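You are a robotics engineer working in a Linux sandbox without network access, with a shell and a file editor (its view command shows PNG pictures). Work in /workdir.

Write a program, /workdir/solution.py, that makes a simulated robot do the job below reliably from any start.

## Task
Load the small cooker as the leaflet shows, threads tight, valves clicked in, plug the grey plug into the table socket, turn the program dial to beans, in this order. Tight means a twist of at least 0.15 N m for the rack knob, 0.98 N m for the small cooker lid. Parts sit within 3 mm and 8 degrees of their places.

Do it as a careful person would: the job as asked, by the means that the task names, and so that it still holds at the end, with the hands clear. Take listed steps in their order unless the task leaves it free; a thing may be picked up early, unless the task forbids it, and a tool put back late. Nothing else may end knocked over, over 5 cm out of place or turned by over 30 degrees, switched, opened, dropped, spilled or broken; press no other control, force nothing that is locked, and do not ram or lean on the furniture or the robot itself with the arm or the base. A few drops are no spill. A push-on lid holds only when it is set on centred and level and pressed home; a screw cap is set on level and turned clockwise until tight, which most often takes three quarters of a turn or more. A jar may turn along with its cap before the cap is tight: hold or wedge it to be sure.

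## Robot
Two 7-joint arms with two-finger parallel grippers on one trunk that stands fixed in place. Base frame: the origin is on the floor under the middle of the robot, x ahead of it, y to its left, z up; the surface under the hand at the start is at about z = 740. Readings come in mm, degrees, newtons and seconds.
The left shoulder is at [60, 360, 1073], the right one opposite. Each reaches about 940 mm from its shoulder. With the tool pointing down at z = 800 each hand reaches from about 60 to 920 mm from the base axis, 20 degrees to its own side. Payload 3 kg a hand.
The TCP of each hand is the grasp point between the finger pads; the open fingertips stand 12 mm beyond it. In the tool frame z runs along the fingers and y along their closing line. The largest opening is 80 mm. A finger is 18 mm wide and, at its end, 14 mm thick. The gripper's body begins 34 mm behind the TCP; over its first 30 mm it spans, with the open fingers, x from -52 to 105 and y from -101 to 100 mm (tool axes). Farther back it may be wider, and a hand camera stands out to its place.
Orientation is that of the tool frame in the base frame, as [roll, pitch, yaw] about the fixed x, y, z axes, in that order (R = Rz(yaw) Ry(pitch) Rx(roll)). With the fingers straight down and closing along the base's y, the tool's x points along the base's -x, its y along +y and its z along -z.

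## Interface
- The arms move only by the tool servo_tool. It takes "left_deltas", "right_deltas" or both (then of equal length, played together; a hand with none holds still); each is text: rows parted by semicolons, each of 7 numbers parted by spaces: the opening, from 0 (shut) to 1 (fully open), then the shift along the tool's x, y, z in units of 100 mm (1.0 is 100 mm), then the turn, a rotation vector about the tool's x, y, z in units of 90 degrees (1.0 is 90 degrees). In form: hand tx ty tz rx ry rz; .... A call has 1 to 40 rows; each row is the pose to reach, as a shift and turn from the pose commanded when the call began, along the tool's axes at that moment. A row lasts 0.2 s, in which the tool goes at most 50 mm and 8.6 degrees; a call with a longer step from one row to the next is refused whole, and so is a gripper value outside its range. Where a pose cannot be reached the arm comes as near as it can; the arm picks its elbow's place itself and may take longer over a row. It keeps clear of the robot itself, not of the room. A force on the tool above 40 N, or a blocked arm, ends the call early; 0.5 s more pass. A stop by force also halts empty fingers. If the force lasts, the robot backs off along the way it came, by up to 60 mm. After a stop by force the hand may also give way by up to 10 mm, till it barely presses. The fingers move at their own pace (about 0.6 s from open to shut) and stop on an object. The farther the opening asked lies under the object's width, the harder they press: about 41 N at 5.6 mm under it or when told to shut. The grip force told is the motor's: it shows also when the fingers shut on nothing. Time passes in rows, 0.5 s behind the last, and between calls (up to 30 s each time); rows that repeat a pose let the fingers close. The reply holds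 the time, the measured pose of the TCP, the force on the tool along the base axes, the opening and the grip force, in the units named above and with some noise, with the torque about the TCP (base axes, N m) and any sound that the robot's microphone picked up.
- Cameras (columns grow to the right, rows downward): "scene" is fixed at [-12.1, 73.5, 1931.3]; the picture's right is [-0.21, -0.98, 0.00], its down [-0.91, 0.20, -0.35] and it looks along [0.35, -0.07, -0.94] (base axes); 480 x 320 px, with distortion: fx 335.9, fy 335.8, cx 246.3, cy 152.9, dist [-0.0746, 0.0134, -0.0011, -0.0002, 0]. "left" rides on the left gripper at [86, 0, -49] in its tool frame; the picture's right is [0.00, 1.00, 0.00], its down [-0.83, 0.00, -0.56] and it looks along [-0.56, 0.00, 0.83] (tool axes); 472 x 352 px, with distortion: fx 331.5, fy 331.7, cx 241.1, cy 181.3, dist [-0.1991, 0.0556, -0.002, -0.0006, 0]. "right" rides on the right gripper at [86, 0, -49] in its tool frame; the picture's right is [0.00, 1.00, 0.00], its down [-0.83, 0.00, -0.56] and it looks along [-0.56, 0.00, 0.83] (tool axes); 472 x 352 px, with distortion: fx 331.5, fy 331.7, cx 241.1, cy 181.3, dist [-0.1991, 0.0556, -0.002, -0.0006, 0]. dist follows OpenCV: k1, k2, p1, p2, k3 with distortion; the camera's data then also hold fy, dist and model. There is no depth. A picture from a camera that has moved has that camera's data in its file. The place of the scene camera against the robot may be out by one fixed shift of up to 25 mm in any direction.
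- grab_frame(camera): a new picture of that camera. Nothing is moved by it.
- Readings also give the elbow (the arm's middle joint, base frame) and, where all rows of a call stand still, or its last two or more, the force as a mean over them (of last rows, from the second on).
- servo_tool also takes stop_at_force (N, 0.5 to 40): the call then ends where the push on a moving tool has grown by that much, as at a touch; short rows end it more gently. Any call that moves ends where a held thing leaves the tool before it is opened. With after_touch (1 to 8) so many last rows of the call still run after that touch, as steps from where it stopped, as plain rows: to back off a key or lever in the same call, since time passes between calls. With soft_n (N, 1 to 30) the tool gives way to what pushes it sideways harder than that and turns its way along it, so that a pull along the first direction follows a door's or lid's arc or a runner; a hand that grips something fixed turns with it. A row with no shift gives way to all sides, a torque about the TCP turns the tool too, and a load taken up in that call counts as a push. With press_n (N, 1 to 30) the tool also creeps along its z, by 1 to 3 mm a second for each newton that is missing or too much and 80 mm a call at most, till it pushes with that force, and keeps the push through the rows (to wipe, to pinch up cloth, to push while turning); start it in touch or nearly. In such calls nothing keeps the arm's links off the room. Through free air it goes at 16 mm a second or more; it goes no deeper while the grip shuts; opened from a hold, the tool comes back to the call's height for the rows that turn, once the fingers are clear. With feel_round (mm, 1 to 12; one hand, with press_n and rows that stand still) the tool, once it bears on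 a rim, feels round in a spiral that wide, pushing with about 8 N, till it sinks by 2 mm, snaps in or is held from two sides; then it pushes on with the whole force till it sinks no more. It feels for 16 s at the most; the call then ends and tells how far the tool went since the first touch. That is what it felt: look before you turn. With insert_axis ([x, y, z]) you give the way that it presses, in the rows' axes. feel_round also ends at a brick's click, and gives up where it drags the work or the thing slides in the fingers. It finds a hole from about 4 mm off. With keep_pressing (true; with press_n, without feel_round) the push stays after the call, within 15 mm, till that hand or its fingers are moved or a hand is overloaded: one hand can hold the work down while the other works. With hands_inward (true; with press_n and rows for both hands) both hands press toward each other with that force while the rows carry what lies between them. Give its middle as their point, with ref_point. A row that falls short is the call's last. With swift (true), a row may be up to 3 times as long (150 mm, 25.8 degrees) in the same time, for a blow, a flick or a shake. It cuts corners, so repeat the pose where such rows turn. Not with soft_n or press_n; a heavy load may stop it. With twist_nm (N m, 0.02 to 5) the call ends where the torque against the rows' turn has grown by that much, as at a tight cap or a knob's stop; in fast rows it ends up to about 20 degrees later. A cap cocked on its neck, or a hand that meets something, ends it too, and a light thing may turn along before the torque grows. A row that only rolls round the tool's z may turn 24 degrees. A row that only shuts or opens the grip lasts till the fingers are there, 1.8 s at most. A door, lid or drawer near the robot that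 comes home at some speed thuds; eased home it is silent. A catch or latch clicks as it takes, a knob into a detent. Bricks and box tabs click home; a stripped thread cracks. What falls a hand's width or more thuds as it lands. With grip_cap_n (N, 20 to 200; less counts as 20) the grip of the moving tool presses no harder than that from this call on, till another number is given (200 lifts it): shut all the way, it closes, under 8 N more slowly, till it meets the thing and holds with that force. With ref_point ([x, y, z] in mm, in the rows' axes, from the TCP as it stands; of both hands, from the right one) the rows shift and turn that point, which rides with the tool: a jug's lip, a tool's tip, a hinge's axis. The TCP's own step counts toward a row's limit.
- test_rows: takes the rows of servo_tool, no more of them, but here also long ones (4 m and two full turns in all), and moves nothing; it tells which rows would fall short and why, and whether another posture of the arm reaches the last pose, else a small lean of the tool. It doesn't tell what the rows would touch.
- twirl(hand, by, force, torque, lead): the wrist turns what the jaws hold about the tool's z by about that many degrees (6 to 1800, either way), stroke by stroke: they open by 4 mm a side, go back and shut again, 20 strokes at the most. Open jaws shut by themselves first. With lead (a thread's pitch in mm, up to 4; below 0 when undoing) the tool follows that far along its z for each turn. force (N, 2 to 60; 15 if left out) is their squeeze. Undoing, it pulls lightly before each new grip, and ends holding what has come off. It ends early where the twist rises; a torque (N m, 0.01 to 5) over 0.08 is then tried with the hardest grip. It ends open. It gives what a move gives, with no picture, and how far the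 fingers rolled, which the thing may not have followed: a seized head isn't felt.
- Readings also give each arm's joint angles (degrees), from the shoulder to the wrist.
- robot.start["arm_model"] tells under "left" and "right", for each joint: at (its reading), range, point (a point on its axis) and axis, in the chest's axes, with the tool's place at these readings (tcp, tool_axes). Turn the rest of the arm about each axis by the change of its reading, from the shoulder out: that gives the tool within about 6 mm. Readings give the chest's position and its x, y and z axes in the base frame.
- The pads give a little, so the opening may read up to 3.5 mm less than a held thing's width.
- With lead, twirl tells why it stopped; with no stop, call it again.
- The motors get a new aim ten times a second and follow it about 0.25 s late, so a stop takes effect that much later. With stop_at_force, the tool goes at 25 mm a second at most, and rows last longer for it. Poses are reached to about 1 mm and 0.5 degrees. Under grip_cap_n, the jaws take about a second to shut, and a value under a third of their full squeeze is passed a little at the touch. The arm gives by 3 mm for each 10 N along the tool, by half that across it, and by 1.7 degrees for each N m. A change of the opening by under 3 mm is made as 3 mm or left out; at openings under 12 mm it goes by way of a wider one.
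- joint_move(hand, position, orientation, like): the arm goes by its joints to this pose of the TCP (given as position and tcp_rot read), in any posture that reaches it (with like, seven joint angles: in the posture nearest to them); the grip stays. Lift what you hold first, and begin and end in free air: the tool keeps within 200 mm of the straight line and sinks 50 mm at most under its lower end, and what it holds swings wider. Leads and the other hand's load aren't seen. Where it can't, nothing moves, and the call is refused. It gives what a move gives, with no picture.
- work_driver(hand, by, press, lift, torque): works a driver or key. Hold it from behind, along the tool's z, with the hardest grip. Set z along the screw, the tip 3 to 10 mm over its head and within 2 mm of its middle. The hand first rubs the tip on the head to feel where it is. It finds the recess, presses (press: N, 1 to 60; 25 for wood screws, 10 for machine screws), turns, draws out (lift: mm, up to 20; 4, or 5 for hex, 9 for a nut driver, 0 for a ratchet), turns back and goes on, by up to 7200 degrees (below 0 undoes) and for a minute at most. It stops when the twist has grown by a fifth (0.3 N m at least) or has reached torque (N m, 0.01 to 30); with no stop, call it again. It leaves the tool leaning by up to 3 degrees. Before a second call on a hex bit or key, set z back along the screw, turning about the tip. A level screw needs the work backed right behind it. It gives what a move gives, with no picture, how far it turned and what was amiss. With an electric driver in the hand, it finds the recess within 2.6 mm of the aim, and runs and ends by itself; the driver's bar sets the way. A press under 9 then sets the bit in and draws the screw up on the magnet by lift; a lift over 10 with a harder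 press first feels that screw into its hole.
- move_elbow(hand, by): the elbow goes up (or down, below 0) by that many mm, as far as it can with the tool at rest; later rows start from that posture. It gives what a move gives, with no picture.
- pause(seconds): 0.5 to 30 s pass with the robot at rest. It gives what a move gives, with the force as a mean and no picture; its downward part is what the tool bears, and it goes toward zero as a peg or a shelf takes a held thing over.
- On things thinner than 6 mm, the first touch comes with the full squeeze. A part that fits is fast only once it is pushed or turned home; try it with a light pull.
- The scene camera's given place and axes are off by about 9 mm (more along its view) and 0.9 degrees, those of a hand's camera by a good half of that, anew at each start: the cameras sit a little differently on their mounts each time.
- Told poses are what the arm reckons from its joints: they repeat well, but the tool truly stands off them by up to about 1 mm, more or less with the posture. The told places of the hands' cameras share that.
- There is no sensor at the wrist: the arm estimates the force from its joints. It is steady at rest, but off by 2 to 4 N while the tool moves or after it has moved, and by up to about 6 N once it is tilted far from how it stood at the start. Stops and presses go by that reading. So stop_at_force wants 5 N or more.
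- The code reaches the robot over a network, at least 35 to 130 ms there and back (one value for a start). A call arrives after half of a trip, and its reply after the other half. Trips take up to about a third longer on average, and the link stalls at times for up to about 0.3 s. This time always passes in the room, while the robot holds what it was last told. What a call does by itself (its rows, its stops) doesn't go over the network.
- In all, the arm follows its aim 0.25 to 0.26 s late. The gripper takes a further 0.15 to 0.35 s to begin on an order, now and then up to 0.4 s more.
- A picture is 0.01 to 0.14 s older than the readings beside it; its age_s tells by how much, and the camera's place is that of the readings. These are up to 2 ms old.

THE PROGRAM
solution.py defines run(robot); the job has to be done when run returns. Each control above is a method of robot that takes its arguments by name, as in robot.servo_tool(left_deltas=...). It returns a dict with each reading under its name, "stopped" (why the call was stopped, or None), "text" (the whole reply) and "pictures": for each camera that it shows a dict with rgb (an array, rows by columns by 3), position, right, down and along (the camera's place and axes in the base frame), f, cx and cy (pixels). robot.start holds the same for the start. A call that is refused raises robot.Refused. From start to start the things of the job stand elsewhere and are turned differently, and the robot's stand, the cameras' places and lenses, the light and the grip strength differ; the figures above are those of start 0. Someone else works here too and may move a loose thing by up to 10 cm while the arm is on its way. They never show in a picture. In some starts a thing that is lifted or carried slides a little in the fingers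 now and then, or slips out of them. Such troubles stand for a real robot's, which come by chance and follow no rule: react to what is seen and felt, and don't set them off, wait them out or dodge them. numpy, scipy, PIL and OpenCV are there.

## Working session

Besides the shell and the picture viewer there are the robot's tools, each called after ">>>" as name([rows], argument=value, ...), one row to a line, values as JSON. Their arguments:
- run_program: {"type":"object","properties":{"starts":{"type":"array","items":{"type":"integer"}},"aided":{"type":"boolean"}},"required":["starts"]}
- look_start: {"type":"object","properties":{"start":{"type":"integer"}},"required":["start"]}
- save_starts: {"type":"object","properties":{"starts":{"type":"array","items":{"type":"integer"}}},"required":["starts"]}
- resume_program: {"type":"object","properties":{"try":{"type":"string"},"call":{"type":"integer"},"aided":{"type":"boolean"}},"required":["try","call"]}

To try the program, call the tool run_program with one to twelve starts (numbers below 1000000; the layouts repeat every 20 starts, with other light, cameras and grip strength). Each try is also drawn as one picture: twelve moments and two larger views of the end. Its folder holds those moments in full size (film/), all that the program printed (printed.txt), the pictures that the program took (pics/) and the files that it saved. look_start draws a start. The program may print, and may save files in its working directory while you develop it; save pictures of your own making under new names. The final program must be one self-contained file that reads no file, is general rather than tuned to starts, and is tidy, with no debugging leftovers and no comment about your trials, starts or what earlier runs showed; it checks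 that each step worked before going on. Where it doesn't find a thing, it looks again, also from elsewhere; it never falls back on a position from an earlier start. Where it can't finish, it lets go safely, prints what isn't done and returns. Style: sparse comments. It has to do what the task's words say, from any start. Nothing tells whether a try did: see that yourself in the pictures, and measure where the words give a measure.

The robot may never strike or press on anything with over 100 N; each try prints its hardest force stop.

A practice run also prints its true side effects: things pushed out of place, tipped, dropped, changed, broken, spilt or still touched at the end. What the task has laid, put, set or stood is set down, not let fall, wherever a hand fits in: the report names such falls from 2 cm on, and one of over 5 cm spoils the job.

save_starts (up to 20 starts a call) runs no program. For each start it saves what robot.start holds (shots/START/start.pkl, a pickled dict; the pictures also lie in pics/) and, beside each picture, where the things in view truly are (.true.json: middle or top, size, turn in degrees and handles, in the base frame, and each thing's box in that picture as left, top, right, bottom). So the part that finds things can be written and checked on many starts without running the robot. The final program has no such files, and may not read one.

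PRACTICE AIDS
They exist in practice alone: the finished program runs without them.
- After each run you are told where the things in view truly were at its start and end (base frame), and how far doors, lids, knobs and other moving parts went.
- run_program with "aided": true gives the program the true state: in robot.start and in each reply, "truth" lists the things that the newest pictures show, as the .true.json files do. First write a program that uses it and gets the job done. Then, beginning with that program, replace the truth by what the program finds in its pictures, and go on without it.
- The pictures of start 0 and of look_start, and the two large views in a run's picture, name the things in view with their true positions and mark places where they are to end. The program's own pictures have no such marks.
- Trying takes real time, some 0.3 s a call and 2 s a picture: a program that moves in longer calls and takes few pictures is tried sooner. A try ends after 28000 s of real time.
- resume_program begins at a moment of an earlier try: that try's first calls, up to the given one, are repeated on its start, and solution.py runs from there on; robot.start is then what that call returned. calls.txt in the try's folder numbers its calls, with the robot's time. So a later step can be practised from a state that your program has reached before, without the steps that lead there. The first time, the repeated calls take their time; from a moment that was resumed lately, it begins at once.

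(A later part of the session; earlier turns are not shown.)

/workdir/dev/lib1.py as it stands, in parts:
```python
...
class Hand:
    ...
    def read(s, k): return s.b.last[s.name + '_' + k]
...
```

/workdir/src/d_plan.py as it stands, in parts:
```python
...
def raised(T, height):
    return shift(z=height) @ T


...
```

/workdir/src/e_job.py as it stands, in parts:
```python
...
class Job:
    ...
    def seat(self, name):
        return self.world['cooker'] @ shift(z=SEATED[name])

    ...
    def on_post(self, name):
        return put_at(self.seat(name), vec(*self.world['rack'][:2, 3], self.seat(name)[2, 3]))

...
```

```bash
cd /workdir && cat src/e_job.py; cat dev/hooks.py dev/x2.py dev/build.sh dev/offline.py dev/t9.py
```

```text
UP, DOWN = vec(0, 0, 1), vec(0, 0, -1)
HOVER = 70
# Heights over the cooker's foot at which the stacked parts sit.
SEATED = {'pot': 60, 'rack': 63, 'bean pan': 79, 'rice pan': 121, 'knob': 163, 'lid': 186}
SMALL = ('knob', 'steam valve', 'float valve', 'drip cup')


def about(frame, rotation, T):
    return frame @ rotation @ inverse(frame) @ T


def nearest(poses, T):
    return min(poses, key=lambda other: norm(rotvec_of(inverse(T) @ other)))


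def aligned(name, T, like):
    """T turned about the part's own axis, as far as the part's symmetry allows, to be nearest to like."""
    if name in SYMMETRY or lean_of(T) > 45:
        return nearest(spins(name, T), like)
    return T @ turn(z=bearing((inverse(T) @ like)[:3, 0]))


class Job:
    def __init__(self, robot):
        self.link, self.world = Link(robot), World()
        self.left, self.right = self.arms = [Arm(self.link, side, self.world) for side in ('left', 'right')]
        self.sight = Sight(self.link, self.world)
        self.done = []

    def park(self, arm):
        side = 1 if arm is self.left else -1
        if arm.pose[1, 3] * side < 540 or arm.pose[2, 3] < 1100:
            arm.travel(shift(400, 600 * side, 1150) @ pointing(35 * side))

    def use(self, arm):
        self.park(self.right if arm is self.left else self.left)
        return arm

    def seat(self, name):
        return self.world['cooker'] @ shift(z=SEATED[name])

    # Taking hold of things

    def fetch(self, name, goals, grips=None):
        """Picks the part up with a grip that serves for one of the goals; returns the plan."""
        grips = grips or GRIPS[name]
        for _ in range(6):
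            plan = make_plan(self.world, self.arms, name, goals, grips)
            if (plan is None or plan.cost > 30) and self.make_room(name, goals, grips, plan):
                continue
            if plan is None:
                raise Failed('there is no way to take the %s' % name)
            if self.take(name, plan):
                return plan
        raise Failed('the %s could not be picked up' % name)

    def take(self, name, plan):
        arm, grip = self.use(plan.arm), plan.grip
        arm.opening = grip.opening
        arm.travel(backed(plan.take, HOVER), plan.path()[1:])
        expected = plan.take @ inverse(grip.tool)
        if not self.sight.refresh(arm, name):
            self.search(name)
            return False
        found = aligned(name, self.world[name], expected)
        if norm(place_of(found) - place_of(expected)) > 15 or norm(rotvec_of(inverse(expected) @ found)) > 12:
            return False
        take = found @ grip.tool
        if self.world.room_at([take], hand_points(grip.opening), [name], floor=15)[0] < 0:
            return False
        arm.go(backed(take, 32))
        arm.line(take, 5, stop_at_force=9)
        if arm.off(take) < 5:
            arm.jaws(0, grip_cap_n=25 if name == 'drip cup' else 200)
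        if abs(arm.gap - grip.width) > 3:
            arm.jaws(grip.opening)
            arm.line(backed(take, HOVER), 20)
            return False
        arm.load, arm.width = name, arm.gap
        arm.in_hand = inverse(grip.tool) @ np.eye(4)
        del self.world[name]
        arm.play(way_out(self.world, arm))
        self.check_hold(arm)
        return True

    def check_hold(self, arm):
        if abs(arm.gap - arm.width) > 2:
            raise Failed('the %s has slipped' % arm.load)
        self.sight.check_load(arm)

    def let_go(self, arm, wider=14, way=None):
        name, resting = arm.load, arm.load_pose
        arm.jaws(arm.gap + wider)
        arm.load, self.world[name] = None, resting
        arm.line(backed(arm.pose, HOVER) if way is None else shift(*way * HOVER) @ arm.pose, 25)

    def make_room(self, name, goals, grips, direct):
        """Moves the part to a free spot from which it is easier to take, or else a neighbour out of its way."""
        if name not in SMALL + ('spoon',):
            return False
        spots = free_spots(self.world, name)
        for spot in spots[:8]:
            later = make_plan(World(self.world, **{name: spot}), self.arms, name, goals, grips)
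            if later and later.cost < 22:
                plan = make_plan(self.world, self.arms, name, spins(name, spot), loose_grips(name))
                if plan and plan.cost < (direct.cost - 8 if direct else 1000):
                    return self.move_aside(name, plan)
                if plan is None:
                    break
        neighbours = [other for other in SMALL if other != name and other in self.world and other not in self.done]
        neighbours.sort(key=lambda other: norm(place_of(self.world[other]) - place_of(self.world[name])))
        for other in neighbours if direct is None else ():
            if norm(place_of(self.world[other]) - place_of(self.world[name])) < 150:
                far = [T for T in free_spots(self.world, other) if norm(place_of(T) - place_of(self.world[name])) > 200]
                plan = make_plan(self.world, self.arms, other, far[:16], loose_grips(other))
                if plan:
                    return self.move_aside(other, plan)
        return False

    def move_aside(self, name, plan):
        if self.take(name, plan):
            arm = plan.arm
            arm.travel(raised(plan.leave, 50), [plan.leave])
            self.check_hold(arm)
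            arm.go(raised(plan.leave, 10))
            arm.touch(DOWN * 10.5, 6, 2)
            self.let_go(arm)
            self.sight.refresh(arm, name)
        return True

    def search(self, name):
        self.sight.refresh(self.left, name)

    # Putting them in

    def bring(self, name, goal, entry, grips=None, way=DOWN):
        """Fetches the part and holds it entry mm short of goal(); returns the arm and the tool's pose at the goal."""
        plan = self.fetch(name, spins(name, goal()), grips)
        arm = plan.arm
        arm.travel(shift(*-way * (entry + 25)) @ plan.leave, [plan.leave])
        self.check_hold(arm)
        home = aligned(name, goal(), plan.leave @ arm.in_hand) @ inverse(arm.in_hand)
        arm.go(shift(*-way * entry) @ home)
        return arm, home

    def lower(self, arm, home, slack, width, force=8):
        """Lowers the load to home, feeling round where it lands on an edge."""
        for _ in range(3):
            arm.touch(DOWN * (arm.short_of(home, DOWN) + 8), force, 5)
            if arm.short_of(home, DOWN) < slack:
                return
            arm.feel(DOWN, 10, width)
            if arm.short_of(home, DOWN) < slack:
                return
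        raise Failed('the %s does not go in' % arm.load)

    def confirm(self, arm, name, goal, tolerance=3):
        self.world[name] = goal
        self.sight.refresh(arm, name)
        say('CONFIRM', name, place_of(self.world[name]) - place_of(goal))

    def load_pot(self):
        arm, home = self.bring('pot', lambda: raised(self.seat('pot'), 10), 125)
        self.lower(arm, home, 6, 6, 10)
        self.let_go(arm, 26, UP)
        self.confirm(arm, 'pot', self.seat('pot'))

    def load_rack(self):
        arm, home = self.bring('rack', lambda: self.seat('rack') @ turn(z=30), 150)
        self.lower(arm, home, 6, 3)
        self.let_go(arm, 30)
        self.confirm(arm, 'rack', self.seat('rack'))

    def on_post(self, name):
        return put_at(self.seat(name), vec(*self.world['rack'][:2, 3], self.seat(name)[2, 3]))

    def load_pan(self, name):
        arm, home = self.bring(name, lambda: self.on_post('rice pan'), 86)
        self.lower(arm, home, 6, 5)
        self.let_go(arm, 25)
        self.confirm(arm, name, self.on_post(name))

    def screw_knob(self):
        arm, home = self.bring('knob', lambda: self.on_post('knob'), 18, GRIPS['knob'][:1])
        arm.touch(DOWN * 20, 6, 2)
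        say('knob short', arm.short_of(home, DOWN))
        for _ in range(3):
            reply = self.link.call('twirl', hand=arm.side, by=1200, force=20, torque=.25, lead=1)
            arm.opening = arm.gap
            self.sight.refresh(arm, 'rack')
            if reply['stopped']:
                break
        self.let_go(arm)
        self.confirm(arm, 'knob', self.on_post('knob'))

    def lock_lid(self):
        arm, home = self.bring('lid', lambda: self.seat('lid') @ turn(z=-54), 22)
        self.lower(arm, home, 5, 5, 14)
        axis = shift(*place_of(self.world['cooker']))
        rest = arm.reading('moment')[2]
        for stroke in (30, 10, 5, 5, 4, 4, 4):
            rows = [about(axis, turn(z=-a), arm.pose) for a in np.linspace(0, stroke, stroke // 3 + 2)[1:]]
            arm.play(rows + rows[-1:] * 3, press_n=16)
            if arm.reading('moment')[2] - rest > 1.35:
                break
        self.let_go(arm, 30)
        self.confirm(arm, 'lid', self.seat('lid') @ turn(z=-90))

    def fit_steam_valve(self):
        goal = lambda: self.world['lid'] @ STEAM_PIN @ shift(z=-11.5)
        arm, home = self.bring('steam valve', goal, 17)
        arm.touch(DOWN * 18, 6, 2)
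        say('steam click', arm.feel(DOWN, 22, 3))
        self.let_go(arm, 14, UP)
        self.confirm(arm, 'steam valve', goal())

    def fit_float_valve(self):
        goal = lambda: self.world['lid'] @ FLOAT_SEAT @ shift(z=-10)
        arm, home = self.bring('float valve', goal, 15)
        arm.touch(DOWN * 14, 5, 2)
        if arm.short_of(home, DOWN) > 6:
            say('float click', arm.feel(DOWN, 10, 3))
        self.let_go(arm, 12, UP)
        self.confirm(arm, 'float valve', goal())
        options = [goal() @ S @ shift(0, 7, 24 + 12) @ pointing() for S in ROUND]
        top = options[np.argmin(tool_costs(self.world, arm, 'float valve', options, 0, raised))]
        arm.opening = 0
        arm.travel(raised(top, 30), [top])
        arm.go(raised(top, 12))
        arm.touch(DOWN * 16, 6, 2)
        say('float click', arm.press(DOWN, 22))
        arm.line(raised(arm.pose, HOVER), 25)
        self.confirm(arm, 'float valve', goal())

    def stow_cup(self):
        goal = lambda: self.world['cooker'] @ CUP_HOLDER @ shift(z=-20)
        arm, home = self.bring('drip cup', goal, 28)
        self.lower(arm, home, 10, 3, 6)
        self.let_go(arm)
        self.confirm(arm, 'drip cup', goal())

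    def stow_spoon(self):
        goal = lambda: self.world['cooker'] @ SPOON_HOLDER @ shift(z=-45)
        arm, home = self.bring('spoon', goal, 53)
        self.lower(arm, home, 15, 4, 6)
        self.let_go(arm)
        self.confirm(arm, 'spoon', goal())

    def plug_in(self):
        goal = lambda: self.world['socket'] @ shift(-3, 0, 34.8)
        way = self.world['socket'][:3, 0]
        arm, home = self.bring('plug', goal, 26, way=way)
        arm.touch(way * 28, 7, 2)
        say('plug click', arm.feel(way, 30, 3))
        self.let_go(arm, 18)
        self.confirm(arm, 'plug', goal())

    def set_dial(self):
        arm = self.use(self.right)
        pivot = self.world['cooker'] @ DIAL

        def tool(roll, back=0):
            return pivot @ turn(x=roll) @ shift(-20 - back) @ pointing(180, -75)

        arm.opening = 55
        arm.travel(tool(0, 50), [tool(-40), tool(40)])
        for first, last, opening in [(-30, 42, 55), (-48, 42, 36), (-48, 6, 55)]:
            arm.opening = opening
            arm.go(tool(first, 26))
            arm.line(tool(first), 5, stop_at_force=8)
            arm.jaws(0, grip_cap_n=20)
            arm.line(tool(last), 5, 5)
            arm.jaws(opening)
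            arm.line(tool(last, 26), 10)
        arm.go(tool(0, 60))
        self.sight.refresh(arm, 'dial')

    def steps(self):
        return [('pot', self.load_pot), ('rack', self.load_rack),
                ('bean pan', lambda: self.load_pan('bean pan')), ('rice pan', lambda: self.load_pan('rice pan')),
                ('knob', self.screw_knob), ('lid', self.lock_lid), ('steam valve', self.fit_steam_valve),
                ('float valve', self.fit_float_valve), ('drip cup', self.stow_cup), ('spoon', self.stow_spoon),
                ('plug', self.plug_in), ('dial', self.set_dial)]


# ---------------- dev hooks
import pickle, time
np.set_printoptions(precision=1, suppress=True, linewidth=200)
NAMES = {'small cooker': 'cooker', 'small inner pot': 'pot', 'pan rack': 'rack', 'rack knob': 'knob', 'small cooker lid': 'lid', 'rice spoon': 'spoon', 'grey plug': 'plug', 'table socket': 'socket', 'pin block': 'block', 'program dial': 'dial'}
TRUTH = {}; LOG = []; NCALL = [0]; VERB = [False]; DEV = {}
def note_truth(reply):
    for t in reply.get('truth') or []: TRUTH[NAMES.get(t['name'], t['name'])] = t
def true_pose(name):
    t = TRUTH[name]; c = vec(*t['centre']); yaw = t.get('yaw', 0); foot = shift(c[0], c[1], t.get('foot_top_z', [0])[0])
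    lying = turn(y=-90)
    if name == 'cooker': return shift(2, 2) @ foot
    if name == 'dial': return true_pose('cooker')
    if name in ('leaflet', 'block'): return shift(c[0], c[1], TABLE)
    if name == 'socket': return shift(c[0] - 11.5, c[1], TABLE)
    if name == 'plug': return foot @ turn(z=yaw + 90) @ shift(7.5)
    if name == 'spoon' and t['tilt'] > 60: return shift(*c) @ turn(z=yaw + 90) @ lying @ shift(z=-85)
    if name == 'float valve' and t['tilt'] > 60: return shift(*c) @ turn(z=yaw + 180) @ lying @ shift(z=-12)
    return foot @ turn(z=yaw)
_call = Link.call
def call(self, control, **a):
    NCALL[0] += 1; before = {s: self.readings[s + '_joint angles'] for s in ('left', 'right')}
    r = _call(self, control, **a); note_truth(r)
    side = a.get('hand') or a.get('camera') or ('left' if 'left_deltas' in a else 'right')
    if control != 'grab_frame':
        LOG.append((control, side, a, before.get(side), r.get(side + '_joint angles')))
        extra = [l for l in r['text'].split('\n') if l and not l.startswith(('left', 'right', 'chest', 'time_s'))]
        if side + '_position' in r: DEV['log'].write('#%d t%.0f %s %s %s p%s r%s F%s M%s gap %s q%s %s\n' % (NCALL[0], r['time_s'], control[:6], side[0], {k: v for k, v in a.items() if not k.endswith('deltas') and k not in ('hand', 'position', 'orientation', 'like')} or '', r[side + '_position'], r[side + '_tcp_rot'], r[side + '_contact_force'], r[side + '_moment'], r[side + '_finger_gap'], np.round(r[side + '_joint angles']).astype(int).tolist(), ' | '.join(extra)))
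        else: DEV['log'].write('#%d %s %s\n' % (NCALL[0], control, r['text']))
        DEV['log'].flush()
    return r
Link.call = call
DEV['log'] = open('log.txt', 'w')
def say(*a):
    print(*a, file=DEV['log'], flush=True)
def snap(arm, name, *things):
    o = arm.link.call('grab_frame', camera=arm.side); pic = o['pictures'][arm.side]; name = '%03d_%s' % (NCALL[0], name)
    pickle.dump(dict(pic=pic, pose=arm.pose, gap=arm.gap, truth=o.get('truth'), side=arm.side), open(name + '.pkl', 'wb')); cv2.imwrite(name + '.png', pic['rgb'][..., ::-1])
    for t in o.get('truth') or []:
        if NAMES.get(t['name'], t['name']) in things: say('    TRUTH', name, t['name'], t['centre'], t.get('yaw'), t.get('tilt'), t.get('foot_top_z'), t.get('now', ''))
class Sight:
    def __init__(s, link, world): s.link, s.world = link, world
    def refresh(s, arm, name):
        snap(arm, name[:5] + '_look', name, 'cooker' if name in ('lid', 'dial') else '', 'knob' if name == 'rack' else '')
        for k in list(s.world):
            if k in TRUTH and k not in ('dial',):
                T = true_pose(k)
                if k != name and norm(place_of(T) - place_of(s.world[k])) > 6: say('MOVED', k, place_of(T) - place_of(s.world[k]))
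                s.world[k] = T
        return True
    def check_load(s, arm):
        snap(arm, arm.load[:5] + '_held', arm.load)
        t = TRUTH[arm.load]; say('   expected foot', place_of(arm.load_pose), 'true foot', place_of(true_pose(arm.load)))
_take = Job.take
def take(s, name, p):
    say('PLAN', name, p.arm.side, '%.1f' % p.cost, place_of(p.take), place_of(p.leave), round(180 - lean_of(p.take))); r = _take(s, name, p)
    if not r: say('TAKE FAILED')
    return r
Job.take = take
def run(robot):
    note_truth(robot.start); j = Job(robot); w = j.world
    def sync():
        for k in TRUTH:
            if k in SHAPES: w[k] = true_pose(k)
    sync(); c = w['cooker']; w.update(dial=c, leaflet=c @ shift(288), socket=c @ shift(190.5, -420), block=c @ shift(-220, -35))
    try:
        j.use(j.left).travel(shift(400, 130, 1200) @ pointing(0, -25)); snap(j.left, 'over'); sync()
        for name, step in j.steps():
            say('STEP', name)
            try: step(); j.done.append(name)
            except Failed as e:
                say('FAILED', name, e); print('FAILED', name, e)
                for a in j.arms:
                    if a.load:
                        snap(a, 'fail', a.load); j.let_go(a)
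                if name in ('pot', 'rack', 'lid'): break
        for a in j.arms: j.park(a)
    finally:
        pickle.dump(LOG, open('calls.pkl', 'wb'))
#!/bin/bash
cd /workdir; cat src/[a-z]_*.py "$@" > solution.py; python -m py_compile solution.py && wc -l solution.py
import os,sys,glob,json,pickle,time
os.chdir('/workdir/tmp')
exec(''.join(open(f).read() for f in sorted(glob.glob('/workdir/src/[a-z]_*.py')))+open('/workdir/dev/hooks.py').read())
class Fake:
    def __init__(s,n):
        s.start=pickle.load(open(f'/workdir/shots/{n}/start.pkl','rb'))
def layout(n):
    TRUTH.clear()
    for f in glob.glob(f'/workdir/shots/{n}/**/*.true.json',recursive=True):
        d=json.load(open(f)); note_truth({'truth':d if isinstance(d,list) else d.get('things',d)})
    for f in glob.glob(f'/workdir/runs/009_start{n}/[LR]_*.pkl'): note_truth(pickle.load(open(f,'rb')))
    w=World({k:true_pose(k) for k in TRUTH if k in SHAPES}); c=w['cooker']; w['dial']=c
    w.setdefault('leaflet',c@shift(288)); w.setdefault('socket',c@shift(190.5,-420)); w.setdefault('block',c@shift(-220,-35))
    link=Link(Fake(n)); return w,[Arm(link,s,w) for s in ('left','right')]
def describe(T):
    z=T[:3,2]; return 'p%s tilt %.0f to az %.0f, cam az %.0f z%.1f'%(place_of(T).round(),180-lean_of(T),bearing(z),bearing(T[:3,0]),T[2,0])
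exec(open('/workdir/dev/offline.py').read())
for n in map(int,sys.argv[1:]):
    w,arms=layout(n); c=w['cooker']; print('start',n,place_of(c))
    lid=c@shift(z=186)@turn(z=-90)
    goals={'pot':c@shift(z=70),'rack':c@shift(z=63)@turn(z=30),'bean pan':c@shift(z=121),'rice pan':c@shift(z=121),'knob':c@shift(z=163),'lid':lid@turn(z=36),'steam valve':lid@STEAM_PIN@shift(z=-12),'float valve':lid@FLOAT_SEAT@shift(z=-10),'drip cup':c@CUP_HOLDER@shift(z=-20),'spoon':c@SPOON_HOLDER@shift(z=-45),'plug':w['socket']@shift(-3,0,35)}
    for name,g in goals.items():
        if name not in w: continue
        t=time.time(); grips=GRIPS[name][:1] if name=='knob' else GRIPS[name]
        p=make_plan(w,arms,name,spins(name,g),grips)
        if not p or p.cost>22:
          print('  %-11s %.1fs'%(name,time.time()-t),p and '%s c%.1f  %s -> %s'%(p.arm.side,p.cost,describe(p.take),describe(p.leave)))
          if name in SMALL+('spoon',):
            sp=free_spots(w,name); p=make_plan(w,arms,name,[T for s in sp[:3] for T in spins(name,s)],loose_grips(name)); print('      aside',p and '%s c%.1f  %s -> %s'%(p.arm.side,p.cost,describe(p.take),describe(p.leave)))
        w[name]=lid if name=='lid' else g if name not in ('pot','rack','bean pan','rice pan') else c@shift(z={'pot':60,'rack':63,'bean pan':79,'rice pan':121}[name])
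```

```bash
cd /workdir && python - <<'E'
s=open('src/e_job.py').read()
s=s.replace("raised(self.seat('pot'), 10), 125)","raised(self.seat('pot'), 12), 123)")
s=s.replace("lambda: self.on_post('rice pan'), 86)","lambda: raised(self.on_post('rice pan'), 2), 84)")
open('src/e_job.py','w').write(s)
E
sed -i "s/shift(z=70)/shift(z=72)/; s/'bean pan':c@shift(z=121),'rice pan':c@shift(z=121)/'bean pan':c@shift(z=123),'rice pan':c@shift(z=123)/" dev/t9.py; python dev/t9.py 0 1 2 3 4 5 2>&1 | cut -c1-220; dev/build.sh dev/hooks.py dev/x2.py
```

```text
start 0 [490.  26. 740.]
  rice pan    0.3s left c61.3  p[304. 503. 786.] tilt 0 to az -112, cam az 68 z-0.0 -> p[490.  26. 908.] tilt 0 to az -105, cam az 75 z-0.0
  knob        0.1s None
      aside left c8.5  p[299.  43. 757.] tilt 15 to az 14, cam az -166 z-0.3 -> p[460. 326. 757.] tilt 15 to az 0, cam az 180 z-0.3
start 1 [540. -24. 740.]
  steam valve 0.5s None
      aside None
  float valve 0.0s None
      aside left c6.5  p[334.  86. 756.] tilt 20 to az -98, cam az -98 z0.3 -> p[419. 246. 756.] tilt 20 to az 180, cam az 180 z0.3
start 2 [590. -74. 740.]
start 3 [ 490. -124.  740.]
  lid         0.1s right c41.5  p[ 335. -446.  824.] tilt 0 to az 126, cam az -54 z-0.0 -> p[ 480. -131. 1010.] tilt 0 to az 126, cam az -54 z-0.0
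  drip cup    0.1s None
      aside left c5.9  p[332. -34. 774.] tilt 0 to az -10, cam az 170 z-0.0 -> p[460. 206. 774.] tilt 0 to az 0, cam az 180 z-0.0
start 4 [540. -24. 740.]
  steam valve 1.1s right c48.7  p[377. -13. 764.] tilt 55 to az -1, cam az -1 z0.8 -> p[597. -59. 997.] tilt 55 to az 120, cam az 120 z0.8
      aside left c9.1  p[377. -13. 764.] tilt 55 to az -1, cam az -1 z0.8 -> p[460. 276. 764.] tilt 55 to az 60, cam az 60 z0.8
  drip cup    0.8s right c28.4  p[ 329. -145.  780.] tilt 30 to az 85, cam az -95 z-0.5 -> p[ 603. -142.  893.] tilt 30 to az 118, cam az -62 z-0.5
      aside left c6.9  p[ 329. -145.  774.] tilt 0 to az -5, cam az 175 z-0.0 -> p[420. 246. 774.] tilt 0 to az 0, cam az 180 z-0.0
start 5 [640. -24. 740.]
951 solution.py
```

>>> run_program(starts=[0,1,2,3,4,5,6,7], aided=true)

```text
start 0: the program ran to its end; ended at 824 s after 324 calls; force stops 0; side effects: none; picture: runs/011_start0/film.png
truly, at the start (base frame, mm): small inner pot middle [577.0, 296.0, 810.0], turned -80.0 degrees; pan rack middle [324.0, 284.0, 796.0], turned -93.0 degrees; bean pan middle [578.0, 517.0, 761.0], turned -3.0 degrees; rice pan middle [304.0, 503.0, 761.0], turned -37.0 degrees; drip cup middle [307.0, 119.0, 761.0], turned -65.0 degrees; rice spoon middle [429.0, -496.0, 747.0], turned -98.0 degrees; rack knob middle [299.0, 43.0, 751.0], turned -166.0 degrees; small cooker lid middle [345.0, -289.0, 786.0], turned -54.0 degrees; steam valve middle [242.0, 111.0, 752.0], turned 151.0 degrees; grey plug middle [585.0, -394.0, 752.0], turned -90.0 degrees; table socket middle [692.0, -394.0, 787.0], turned -90.0 degrees; program dial middle [363.0, 26.0, 827.0], turned to 0.0 degrees (shut 0.0, open 210.0); leaflet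 middle [778.0, 26.0, 1033.0], turned -90.0 degrees; small cooker middle [488.0, 24.0, 832.0], turned -90.0 degrees; small cooker cord middle [577.0, -224.0, 748.0]
truly, at the end (base frame, mm): rice pan middle [304.0, 503.0, 761.0], turned -37.0 degrees; drip cup middle [552.0, -91.0, 876.0], turned 28.0 degrees; rice spoon middle [426.0, 143.0, 910.0], turned 28.0 degrees; small cooker lid middle [490.0, 26.0, 972.0], turned -89.0 degrees; steam valve middle [546.0, -9.0, 986.0], turned 151.0 degrees; float valve middle [553.0, 73.0, 989.0], turned -14.0 degrees; grey plug middle [670.0, -394.0, 787.0], turned -90.0 degrees; table socket middle [692.0, -394.0, 787.0], turned -90.0 degrees; program dial middle [363.0, 26.0, 827.0], turned to 210.0 degrees (shut 0.0, open 210.0)
truly, parts that move: program dial turns from 0 (shut) to 210 (open) degrees: 0 at the start, 0 to 210 on the way, 210 at the end
FAILED rice pan the rice pan could not be picked up

start 1: the program ran to its end; ended at 548 s after 205 calls; force stops 1, the hardest at 47 N; side effects: none; picture: runs/011_start1/film.png
truly, at the start (base frame, mm): small inner pot middle [620.0, 240.0, 810.0], turned -93.0 degrees; pan rack middle [376.0, 206.0, 796.0], turned -96.0 degrees; bean pan middle [642.0, 493.0, 761.0], turned 139.0 degrees; rice pan middle [372.0, 478.0, 761.0], turned 114.0 degrees; drip cup middle [351.0, 31.0, 761.0], turned -80.0 degrees; rice spoon middle [470.0, -537.0, 747.0], turned -58.0 degrees; rack knob middle [278.0, 325.0, 751.0], turned 29.0 degrees; small cooker lid middle [401.0, -304.0, 786.0], turned -1.0 degrees; steam valve middle [383.0, -38.0, 752.0], turned -153.0 degrees; grey plug middle [635.0, -444.0, 752.0], turned -90.0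 degrees; table socket middle [742.0, -444.0, 787.0], turned -90.0 degrees; program dial middle [413.0, -24.0, 827.0], turned to 0.0 degrees (shut 0.0, open 210.0); small cooker middle [538.0, -26.0, 832.0], turned -90.0 degrees; small cooker cord middle [627.0, -274.0, 748.0]; leaflet middle [828.0, -24.0, 1033.0], turned -90.0 degrees; pin block middle [320.0, -59.0, 748.0], turned -90.0 degrees
truly, at the end (base frame, mm): rice spoon middle [391.0, -15.0, 747.0], turned -75.0 degrees; small cooker lid middle [586.0, 66.0, 972.0], turned -91.0 degrees; steam valve middle [420.0, -294.0, 752.0], turned -150.0 degrees; grey plug middle [720.0, -443.0, 787.0], turned -91.0 degrees; table socket middle [742.0, -444.0, 787.0], turned -90.0 degrees
truly, parts that move: program dial turns from 0 (shut) to 210 (open) degrees: 0 at the start, 0 to 210 on the way, 210 at the end
FAILED steam valve servo_tool was refused: row 1 steps farther than a row can; nothing moved
FAILED float valve servo_tool was refused: row 1 steps farther than a row can; nothing moved
FAILED drip cup the left hand did not get there (out of reach)
FAILED spoon the right hand was stopped on its way (stopped in row 24 (right hand): the held thing left the tool; the commanded pose is now the measured one)

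start 2: the program ran to its end; ended at 596 s after 222 calls; force stops 0; side effects: none; picture: runs/011_start2/film.png
truly, at the start (base frame, mm): small inner pot middle [680.0, 189.0, 810.0], turned -93.0 degrees; pan rack middle [451.0, 198.0, 796.0], turned -180.0 degrees; bean pan middle [759.0, 440.0, 761.0], turned -57.0 degrees; rice pan middle [403.0, 422.0, 761.0], turned -149.0 degrees; drip cup middle [421.0, 45.0, 761.0], turned 62.0 degrees; rice spoon middle [562.0, -590.0, 747.0], turned -96.0 degrees; rack knob middle [320.0, 111.0, 751.0], turned 96.0 degrees; small cooker lid middle [432.0, -405.0, 786.0], turned -95.0 degrees; steam valve middle [325.0, -224.0, 752.0], turned -107.0 degrees; grey plug middle [685.0, -494.0, 752.0], turned -90.0 degrees; table socket middle [792.0, -494.0, 787.0], turned -90.0 degrees; program dial middle [463.0, -74.0, 827.0], turned to 0.0 degrees (shut 0.0, open 210.0); small cooker cord middle [677.0, -324.0, 748.0]; small cooker middle [588.0, -76.0, 832.0], turned -90.0 degrees; leaflet middle [878.0, -74.0, 1033.0], turned -90.0 degrees
truly, at the end (base frame, mm): drip cup middle [652.0, -192.0, 876.0], turned -152.0 degrees; rice spoon middle [527.0, 44.0, 910.0], turned 28.0 degrees; small cooker lid middle [590.0, -74.0, 972.0], turned -90.0 degrees; steam valve middle [646.0, -110.0, 986.0], turned -105.0 degrees; float valve middle [646.0, -34.0, 984.0], turned 57.0 degrees; grey plug middle [770.0, -494.0, 787.0], turned -90.0 degrees; table socket middle [792.0, -494.0, 787.0], turned -90.0 degrees; program dial middle [463.0, -74.0, 827.0], turned to 210.0 degrees (shut 0.0, open 210.0); thumb nut middle [375.0, 755.0, 749.0], turned 90.0 degrees; crank nut middle [450.0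, 760.0, 751.0], turned 90.0 degrees
truly, parts that move: program dial turns from 0 (shut) to 210 (open) degrees: 0 at the start, 0 to 210 on the way, 210 at the end

start 3: the program ran to its end; ended at 598 s after 223 calls; force stops 0; side effects: none; picture: runs/011_start3/film.png
truly, at the start (base frame, mm): small inner pot middle [569.0, 177.0, 810.0], turned -92.0 degrees; pan rack middle [345.0, 138.0, 796.0], turned 83.0 degrees; bean pan middle [644.0, 431.0, 761.0], turned 59.0 degrees; rice pan middle [339.0, 321.0, 761.0], turned 88.0 degrees; drip cup middle [332.0, -34.0, 761.0], turned 170.0 degrees; rice spoon middle [325.0, -646.0, 747.0], turned -96.0 degrees; rack knob middle [213.0, -151.0, 751.0], turned 106.0 degrees; small cooker lid middle [345.0, -439.0, 786.0], turned -54.0 degrees; steam valve middle [338.0, -178.0, 752.0], turned -167.0 degrees; grey plug middle [585.0, -544.0, 752.0], turned -90.0 degrees; table socket middle [692.0, -544.0, 787.0], turned -90.0 degrees; program dial middle [363.0, -124.0, 827.0], turned to 0.0 degrees (shut 0.0, open 210.0); small cooker cord middle [577.0, -374.0, 748.0]; small cooker middle [488.0, -126.0, 832.0], turned -90.0 degrees; leaflet middle [778.0, -124.0, 1033.0], turned -90.0 degrees; pin block middle [270.0, -159.0, 748.0], turned -90.0 degrees
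truly, at the end (base frame, mm): drip cup middle [553.0, -241.0, 876.0], turned -153.0 degrees; rice spoon middle [429.0, -10.0, 910.0], turned 28.0 degrees; small cooker lid middle [490.0, -123.0, 972.0], turned -90.0 degrees; steam valve middle [546.0, -160.0, 986.0], turned -166.0 degrees; float valve middle [546.0, -84.0, 984.0], turned 65.0 degrees; grey plug middle [670.0, -544.0, 788.0], turned -90.0 degrees; table socket middle [692.0, -544.0, 787.0], turned -90.0 degrees; program dial middle [363.0, -123.0, 827.0], turned to 0.0 degrees (shut 0.0, open 210.0)
truly, parts that move: program dial turns from 0 (shut) to 210 (open) degrees: 0 at the start, 0 to 0 on the way, 0 at the end
FAILED dial joint_move was refused: it found no way there; nothing moved

start 4: the program ran to its end; ended at 665 s after 248 calls; force stops 0; side effects: none; picture: runs/011_start4/film.png
truly, at the start (base frame, mm): small inner pot middle [611.0, 245.0, 810.0], turned -87.0 degrees; pan rack middle [331.0, 263.0, 796.0], turned 49.0 degrees; bean pan middle [562.0, 472.0, 761.0], turned -15.0 degrees; rice pan middle [353.0, 493.0, 761.0], turned 98.0 degrees; drip cup middle [329.0, -145.0, 761.0], turned 175.0 degrees; rice spoon middle [487.0, -541.0, 747.0], turned -65.0 degrees; rack knob middle [469.0, 238.0, 751.0], turned -168.0 degrees; small cooker lid middle [390.0, -314.0, 786.0], turned -176.0 degrees; steam valve middle [377.0, -13.0, 752.0], turned -16.0 degrees; grey plug middle [635.0, -444.0, 752.0], turned -90.0 degrees; table socket middle [742.0, -444.0, 787.0], turned -90.0 degrees; program dial middle [413.0, -24.0, 827.0], turned to 0.0 degrees (shut 0.0, open 210.0); small cooker middle [538.0, -26.0, 832.0], turned -90.0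 degrees; small cooker cord middle [626.0, -274.0, 748.0]; leaflet middle [828.0, -24.0, 1033.0], turned -90.0 degrees; pin block middle [320.0, -59.0, 748.0], turned -90.0 degrees
truly, at the end (base frame, mm): drip cup middle [603.0, -141.0, 876.0], turned -152.0 degrees; rice spoon middle [476.0, 94.0, 910.0], turned 28.0 degrees; small cooker lid middle [540.0, -24.0, 972.0], turned -90.0 degrees; steam valve middle [596.0, -60.0, 986.0], turned 45.0 degrees; float valve middle [419.0, 245.0, 747.0], turned -172.0 degrees; grey plug middle [720.0, -444.0, 787.0], turned -90.0 degrees; table socket middle [742.0, -444.0, 787.0], turned -90.0 degrees; program dial middle [413.0, -24.0, 827.0], turned to 210.0 degrees (shut 0.0, open 210.0); crank nut middle [400.0, 810.0, 751.0], turned 90.0 degrees
truly, parts that move: program dial turns from 0 (shut) to 210 (open) degrees: 0 at the start, 0 to 210 on the way, 210 at the end
FAILED float valve the left hand did not get there (out of reach)

start 5: the program ran to its end; ended at 585 s after 231 calls; force stops 0; side effects: none; picture: runs/011_start5/film.png
truly, at the start (base frame, mm): small inner pot middle [752.0, 249.0, 810.0], turned -88.0 degrees; pan rack middle [537.0, 251.0, 796.0], turned -6.0 degrees; bean pan middle [681.0, 486.0, 761.0], turned 138.0 degrees; rice pan middle [409.0, 499.0, 761.0], turned -52.0 degrees; drip cup middle [382.0, 110.0, 761.0], turned 23.0 degrees; rice spoon middle [569.0, -526.0, 747.0], turned -82.0 degrees; rack knob middle [459.0, 124.0, 751.0], turned 70.0 degrees; small cooker lid middle [492.0, -335.0, 786.0], turned -79.0 degrees; steam valve middle [474.0, 44.0, 752.0], turned -30.0 degrees; grey plug middle [735.0, -444.0, 752.0],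 turned -90.0 degrees; table socket middle [842.0, -444.0, 787.0], turned -90.0 degrees; program dial middle [513.0, -24.0, 827.0], turned to 0.0 degrees (shut 0.0, open 210.0); small cooker middle [638.0, -26.0, 832.0], turned -90.0 degrees; leaflet middle [928.0, -24.0, 1033.0], turned -90.0 degrees; small cooker cord middle [727.0, -274.0, 748.0]
truly, at the end (base frame, mm): rice spoon middle [576.0, 93.0, 910.0], turned 28.0 degrees; small cooker lid middle [640.0, -24.0, 972.0], turned -90.0 degrees; steam valve middle [696.0, -60.0, 986.0], turned -31.0 degrees; float valve middle [696.0, 16.0, 984.0], turned 77.0 degrees; grey plug middle [820.0, -444.0, 787.0], turned -90.0 degrees; table socket middle [842.0, -444.0, 787.0], turned -90.0 degrees; program dial middle [513.0, -24.0, 827.0], turned to 210.0 degrees (shut 0.0, open 210.0)
truly, parts that move: program dial turns from 0 (shut) to 210 (open) degrees: 0 at the start, 0 to 210 on the way, 210 at the end

start 6: the program ran to its end; ended at 628 s after 218 calls; force stops 0; side effects: none; picture: runs/011_start6/film.png
truly, at the start (base frame, mm): small inner pot middle [603.0, 246.0, 810.0], turned -90.0 degrees; pan rack middle [377.0, 213.0, 796.0], turned -4.0 degrees; bean pan middle [582.0, 457.0, 761.0], turned 175.0 degrees; rice pan middle [372.0, 460.0, 761.0], turned -108.0 degrees; drip cup middle [379.0, -167.0, 761.0], turned 123.0 degrees; rice spoon middle [476.0, -558.0, 747.0], turned -103.0 degrees; rack knob middle [360.0, 23.0, 751.0], turned 33.0 degrees; small cooker lid middle [391.0, -345.0, 786.0], turned 91.0 degrees; steam valve middle [299.0, 101.0, 752.0], turned 109.0 degrees; grey plug middle [635.0, -444.0, 752.0], turned -90.0 degrees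; table socket middle [742.0, -444.0, 787.0], turned -90.0 degrees; program dial middle [413.0, -24.0, 827.0], turned to 0.0 degrees (shut 0.0, open 210.0); small cooker cord middle [627.0, -274.0, 748.0]; leaflet middle [828.0, -24.0, 1033.0], turned -90.0 degrees; small cooker middle [538.0, -26.0, 832.0], turned -90.0 degrees; pin block middle [320.0, -59.0, 748.0], turned -90.0 degrees
truly, at the end (base frame, mm): small inner pot middle [540.0, -22.0, 870.0], turned -91.0 degrees; pan rack middle [537.0, -28.0, 859.0], turned 27.0 degrees; rice pan middle [538.0, -28.0, 882.0], turned -103.0 degrees; drip cup middle [602.0, -142.0, 876.0], turned -152.0 degrees; rice spoon middle [477.0, 92.0, 910.0], turned 29.0 degrees; small cooker lid middle [540.0, -24.0, 972.0], turned -90.0 degrees; steam valve middle [596.0, -60.0, 986.0], turned 105.0 degrees; grey plug middle [714.0, -444.0, 787.0], turned -90.0 degrees; table socket middle [742.0, -444.0, 787.0], turned -90.0 degrees; program dial middle [412.0, -24.0, 827.0], turned to 210.0 degrees (shut 0.0, open 210.0)
truly, parts that move: program dial turns from 0 (shut) to 210 (open) degrees: 0 at the start, 0 to 210 on the way, 210 at the end
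FAILED float valve there is no way to take the float valve

start 7: the program ran to its end; ended at 691 s after 249 calls; force stops 0; side effects: none; picture: runs/011_start7/film.png
truly, at the start (base frame, mm): small inner pot middle [698.0, 252.0, 810.0], turned -94.0 degrees; pan rack middle [493.0, 270.0, 796.0], turned -81.0 degrees; bean pan middle [625.0, 500.0, 761.0], turned -16.0 degrees; rice pan middle [427.0, 470.0, 761.0], turned -90.0 degrees; drip cup middle [428.0, -15.0, 761.0], turned 1.0 degrees; rice spoon middle [448.0, -548.0, 747.0], turned -79.0 degrees; rack knob middle [362.0, 114.0, 751.0], turned -123.0 degrees; small cooker lid middle [445.0, -339.0, 786.0], turned -54.0 degrees; steam valve middle [317.0, 35.0, 752.0], turned 22.0 degrees; grey plug middle [685.0, -444.0, 752.0], turned -90.0 degrees; table socket middle [792.0, -444.0, 787.0], turned -90.0 degrees; program dial middle [463.0, -24.0, 827.0], turned to 0.0 degrees (shut 0.0, open 210.0); small cooker cord middle [677.0, -274.0, 748.0]; small cooker middle [588.0, -26.0, 832.0], turned -90.0 degrees; leaflet middle [878.0, -24.0, 1033.0], turned -90.0 degrees
truly, at the end (base frame, mm): drip cup middle [652.0, -142.0, 876.0], turned 28.0 degrees; rice spoon middle [476.0, 218.0, 747.0], turned 23.0 degrees; small cooker lid middle [589.0, -23.0, 972.0], turned -90.0 degrees; steam valve middle [645.0, -59.0, 986.0], turned 16.0 degrees; grey plug middle [768.0, -444.0, 788.0], turned -90.0 degrees; table socket middle [792.0, -444.0, 787.0], turned -90.0 degrees; program dial middle [462.0, -23.0, 827.0], turned to 210.0 degrees (shut 0.0, open 210.0)
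truly, parts that move: program dial turns from 0 (shut) to 210 (open) degrees: 0 at the start, 0 to 210 on the way, 210 at the end
FAILED spoon the spoon does not go in
```

```bash
cd /workdir && cat dev/lg.sh; grep -n "STEP" runs/011_start2/log.txt | tr '\n' ' '; awk '/STEP knob/,/STEP steam/' runs/011_start2/log.txt | cut -c1-420
```

```text
#!/bin/bash
sed -e 's/; the commanded pose.*//' -e 's/servo_ //' -e 's/the force on the tool changed by as much as was asked/FORCE/' -e "s/'insert_axis': \[[^]]*\]//" -e 's/, /,/g' -e 's/(\(left\|right\) hand)//' /workdir/runs/$1/log.txt | cut -c1-${2:-300}
3:STEP pot 24:STEP rack 46:STEP bean pan 65:STEP rice pan 84:STEP knob 115:STEP lid 142:STEP steam valve 163:STEP float valve 194:STEP drip cup 218:STEP spoon 241:STEP plug 265:STEP dial STEP knob
PLAN knob right 5.7 [320. 111. 757.] [592. -74. 920.] 0
#63 t121 servo_ l  p[400.5, 599.8, 1149.9] r[-179.9, -0.1, -144.9] F[-0.7, -1.1, 0.5] M[-0.03, -0.18, -0.07] gap 49.6 q[-17, -27, -16, 133, -7, 73, 6] 
#64 t130 servo_ r  p[319.7, 111.4, 826.6] r[-179.9, 0.2, 5.9] F[0.9, -0.2, -0.4] M[0.26, 0.02, 0.3] gap 50.0 q[55, 22, 6, 130, -4, 28, -122] 
#65 t131 servo_ r  p[320.1, 110.5, 827.7] r[-179.9, 0.1, 5.9] F[0.9, 0.1, 0.0] M[0.19, 0.05, 0.21] gap 50.0 q[55, 22, 6, 130, -4, 28, -122] 
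    TRUTH 066_knob_look rack knob [320.0, 111.0, 751.0] 96.0 0 [740.0, 762.0] 
#67 t132 servo_ r  p[320.0, 110.9, 789.1] r[179.6, -0.4, 6.4] F[0.6, 0.7, 0.9] M[0.24, 0.06, 0.14] gap 50.0 q[56, 28, 4, 128, -6, 24, -120] 
#68 t134 servo_ r {'stop_at_force': 9} p[319.6, 111.0, 756.6] r[180.0, 0.2, 5.9] F[2.3, 0.4, 1.0] M[0.09, 0.23, 0.34] gap 50.0 q[56, 33, 5, 127, -7, 21, -120] 
#69 t136 servo_ r {'grip_cap_n': 200} p[320.1, 111.1, 756.7] r[180.0, 0.2, 5.9] F[0.9, 0.6, 0.3] M[-0.03, -0.09, 0.18] gap 29.3 q[56, 33, 5, 127, -7, 21, -120] 
#70 t138 servo_ r  p[320.4, 110.6, 816.3] r[180.0, 0.2, 5.8] F[1.2, -0.5, -1.0] M[0.2, 0.05, 0.19] gap 29.3 q[55, 24, 6, 129, -5, 27, -122] 
    TRUTH 071_knob_held rack knob [320.0, 111.0, 811.0] 96.0 0 [800.0, 822.0] 
   expected foot [320.3 110.6 799.3] true foot [320. 111. 800.]
#72 t142 servo_ r  p[591.3, -74.3, 962.7] r[-179.9, -0.2, 0.2] F[2.0, 0.4, 1.5] M[0.12, 0.1, 0.09] gap 29.3 q[35, 16, -7, 114, 3, 50, -154] 
    TRUTH 073_knob_held rack knob [591.0, -74.0, 957.0] 90.0 0 [946.0, 968.0] 
   expected foot [591.4 -74.3 945.7] true foot [591. -74. 946.]
#74 t143 servo_ r  p[592.1, -73.9, 938.2] r[-180.0, 0.3, -0.3] F[1.6, -0.7, -0.2] M[0.27, 0.22, 0.19] gap 29.3 q[35, 19, -7, 114, 3, 48, -154] 
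#75 t145 servo_ r {'stop_at_force': 6} p[592.2, -74.3, 925.5] r[-180.0, 0.3, -0.3] F[-0.3, -0.4, 1.7] M[0.2, -0.17, 0.24] gap 29.3 q[35, 20, -7, 114, 3, 46, -154] stopped in row 8 (right hand): the force on the tool changed by as much as was asked; the commanded pose now lies on the row's line, as far along as the tool got
knob short 5.5
#76 t213 twirl r {'by': 1200, 'force': 20, 'torque': 0.25, 'lead': 1} p[591.3, -74.5, 921.2] r[179.4, 0.1, 85.8] F[3.2, 0.1, -0.8] M[0.3, 0.32, 0.15] gap 45.6 q[42, 20, -14, 115, 6, 45, 118] fingers rolled: 1180.0 | strokes: 7
    TRUTH 077_rack_look pan rack [592.0, -74.0, 859.0] 150.0 0 [803.0, 915.0] 
    TRUTH 077_rack_look rack knob [592.0, -74.0, 917.0] -4.0 0 [906.0, 928.0] 
#78 t278 twirl r {'by': 1200, 'force': 20, 'torque': 0.25, 'lead': 1} p[592.2, -74.4, 919.8] r[-179.3, 0.5, 105.3] F[0.4, -0.1, -0.6] M[0.3, 0.05, 0.17] gap 46.5 q[33, 21, -5, 114, 2, 46, 102] fingers rolled: 880.0 | strokes: 6
    TRUTH 079_rack_look pan rack [592.0, -74.0, 859.0] 150.0 0 [803.0, 915.0] 
    TRUTH 079_rack_look rack knob [592.0, -74.0, 914.0] -166.0 0 [903.0, 925.0] 
#80 t304 twirl r {'by': 1200, 'force': 20, 'torque': 0.25, 'lead': 1} p[591.5, -74.5, 919.7] r[-180.0, -0.7, -136.2] F[1.7, -0.3, 0.5] M[0.15, 0.05, 0.07] gap 45.8 q[16, 21, 12, 114, -6, 46, -11] fingers rolled: 111.0 | strokes: 3 | stopped: the twist at the wrist rose to the torque asked for
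    TRUTH 081_rack_look pan rack [592.0, -74.0, 859.0] 152.0 0 [803.0, 915.0] 
    TRUTH 081_rack_look rack knob [592.0, -74.0, 914.0] 80.0 0 [903.0, 925.0] 
#82 t305 servo_ r  p[591.5, -74.5, 919.7] r[-180.0, -0.7, -136.2] F[1.7, -0.1, 0.7] M[0.13, 0.04, 0.07] gap 59.8 q[16, 21, 12, 114, -6, 46, -11] 
#83 t307 servo_ r  p[591.8, -73.6, 989.7] r[-180.0, -0.7, -136.2] F[0.7, -0.2, 0.4] M[0.21, 0.01, 0.06] gap 59.8 q[16, 15, 13, 112, -4, 55, -12] 
    TRUTH 084_knob_look rack knob [592.0, -74.0, 914.0] 80.0 0 [903.0, 925.0] 
CONFIRM knob [0. 0. 0.]
STEP lid
PLAN lid right 4.3 [ 419.8 -403.9  824. ] [ 580.1  -81.2 1010. ] 0
#85 t311 servo_ r  p[420.7, -405.0, 894.3] r[-179.8, 0.0, -94.6] F[1.3, 0.3, -0.5] M[0.12, 0.06, 0.11] gap 54.8 q[2, -11, -10, 163, -4, 28, -90] 
#86 t312 servo_ r  p[420.4, -403.5, 893.2] r[179.8, -0.2, -95.1] F[0.9, 0.1, 0.0] M[0.16, 0.18, 0.18] gap 54.8 q[2, -11, -9, 163, -4, 29, -89] 
    TRUTH 087_lid_look small cooker lid [432.0, -405.0, 786.0] -95.0 0 [740.0, 832.0] 
    TRUTH 087_lid_look small cooker [588.0, -76.0, 832.0] -90.0 0 [740.0, 925.0] 
#88 t313 servo_ r  p[418.8, -403.8, 856.1] r[-179.9, 0.1, -95.1] F[0.5, -2.2, -0.1] M[0.47, -0.04, 0.33] gap 54.8 q[2, -4, -10, 163, -2, 20, -91] 
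#89 t316 servo_ r {'stop_at_force': 9} p[420.6, -403.7, 824.6] r[-179.9, 0.1, -95.2] F[1.8, 1.3, 1.9] M[0.05, 0.09, 0.15] gap 54.8 q[3, 4, -9, 162, 3, 14, -94] 
#90 t318 servo_ r {'grip_cap_n': 200} p[420.1, -403.7, 824.5] r[-179.9, 0.1, -95.2] F[-0.5, 1.3, 2.1] M[-0.06, 0.2, -0.04] gap 17.6 q[3, 3, -9, 162, 2, 14, -94] 
#91 t320 servo_ r  p[420.6, -404.0, 884.7] r[-180.0, 0.1, -95.2] F[1.8, -1.1, -7.2] M[0.23, 0.42, 0.07] gap 17.6 q[2, -10, -10, 163, -3, 27, -89] 
    TRUTH 092_lid_held small cooker lid [433.0, -405.0, 846.0] -95.0 0 [800.0, 893.0] 
   expected foot [ 432.8 -405.   800.7] true foot [ 433. -405.  800.]
#93 t324 servo_ r  p[579.3, -80.8, 1055.9] r[179.9, 0.0, -53.9] F[0.3, -0.3, -5.3] M[0.2, 0.1, 0.08] gap 17.6 q[21, 8, 7, 111, -1, 62, -97] 
    TRUTH 094_lid_held small cooker lid [589.0, -74.0, 1018.0] -54.0 0 [971.0, 1065.0] 
   expected foot [589.  -73.7 971.9] true foot [589. -74. 971.]
#95 t325 servo_ r  p[580.1, -81.2, 1032.2] r[179.9, 0.0, -53.9] F[0.8, -1.5, -7.0] M[0.31, 0.1, 0.19] gap 17.6 q[21, 9, 7, 112, -2, 58, -97] 
#96 t327 servo_ r {'stop_at_force': 14} p[580.0, -80.7, 1010.4] r[-179.8, -0.2, -53.9] F[-0.1, -0.2, -3.5] M[-0.06, 0.26, 0.05] gap 17.6 q[21, 11, 8, 114, -2, 55, -97] stopped in row 8 (right hand): the force on the tool changed by as much as was asked; the commanded pose now lies on the row's line, as far along as the tool got
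#97 t330 servo_ r {'press_n': 16} p[577.7, -75.3, 1010.1] r[-179.3, 0.0, -82.6] F[-2.5, -4.7, 8.6] M[0.39, 0.1, 0.87] gap 17.7 q[23, 11, 6, 114, -2, 54, -67] 
#98 t332 servo_ r {'press_n': 16} p[577.7, -73.5, 1010.0] r[-179.5, -0.1, -92.4] F[-4.9, -7.9, 8.5] M[0.36, 0.03, 1.14] gap 18.1 q[24, 11, 5, 114, -2, 55, -58] 
#99 t334 servo_ r {'press_n': 16} p[577.5, -72.7, 1009.6] r[-179.4, -0.2, -97.3] F[-6.4, -7.2, 10.0] M[-0.02, 0.05, 1.04] gap 19.7 q[25, 11, 5, 114, -2, 55, -52] 
#100 t336 servo_ r {'press_n': 16} p[577.8, -72.0, 1009.4] r[-179.4, -0.1, -102.1] F[-6.3, -7.4, 9.5] M[0.14, -0.18, 1.17] gap 21.4 q[25, 11, 4, 114, -2, 55, -48] 
#101 t337 servo_ r {'press_n': 16} p[578.1, -71.5, 1009.3] r[-179.5, -0.3, -105.9] F[-6.0, -10.6, 8.7] M[0.2, 0.01, 1.43] gap 23.0 q[25, 11, 4, 114, -2, 55, -44] 
#102 t339 servo_ r  p[578.1, -71.2, 1009.6] r[-179.4, -0.4, -104.9] F[1.4, -1.0, 0.5] M[0.3, 0.07, 0.18] gap 53.2 q[25, 11, 4, 114, -2, 55, -45] 
#103 t340 servo_ r  p[577.9, -69.7, 1071.8] r[-179.4, -0.4, -105.0] F[-0.1, -1.3, -0.1] M[0.24, -0.08, 0.09] gap 53.2 q[25, 8, 5, 108, -2, 64, -45] 
    TRUTH 104_lid_look small cooker lid [590.0, -74.0, 972.0] -90.0 0 [926.0, 1018.0] 
    TRUTH 104_lid_look small cooker [588.0, -76.0, 832.0] -90.0 0 [740.0, 925.0] 
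CONFIRM lid [0. 0. 0.]
STEP steam valve
```

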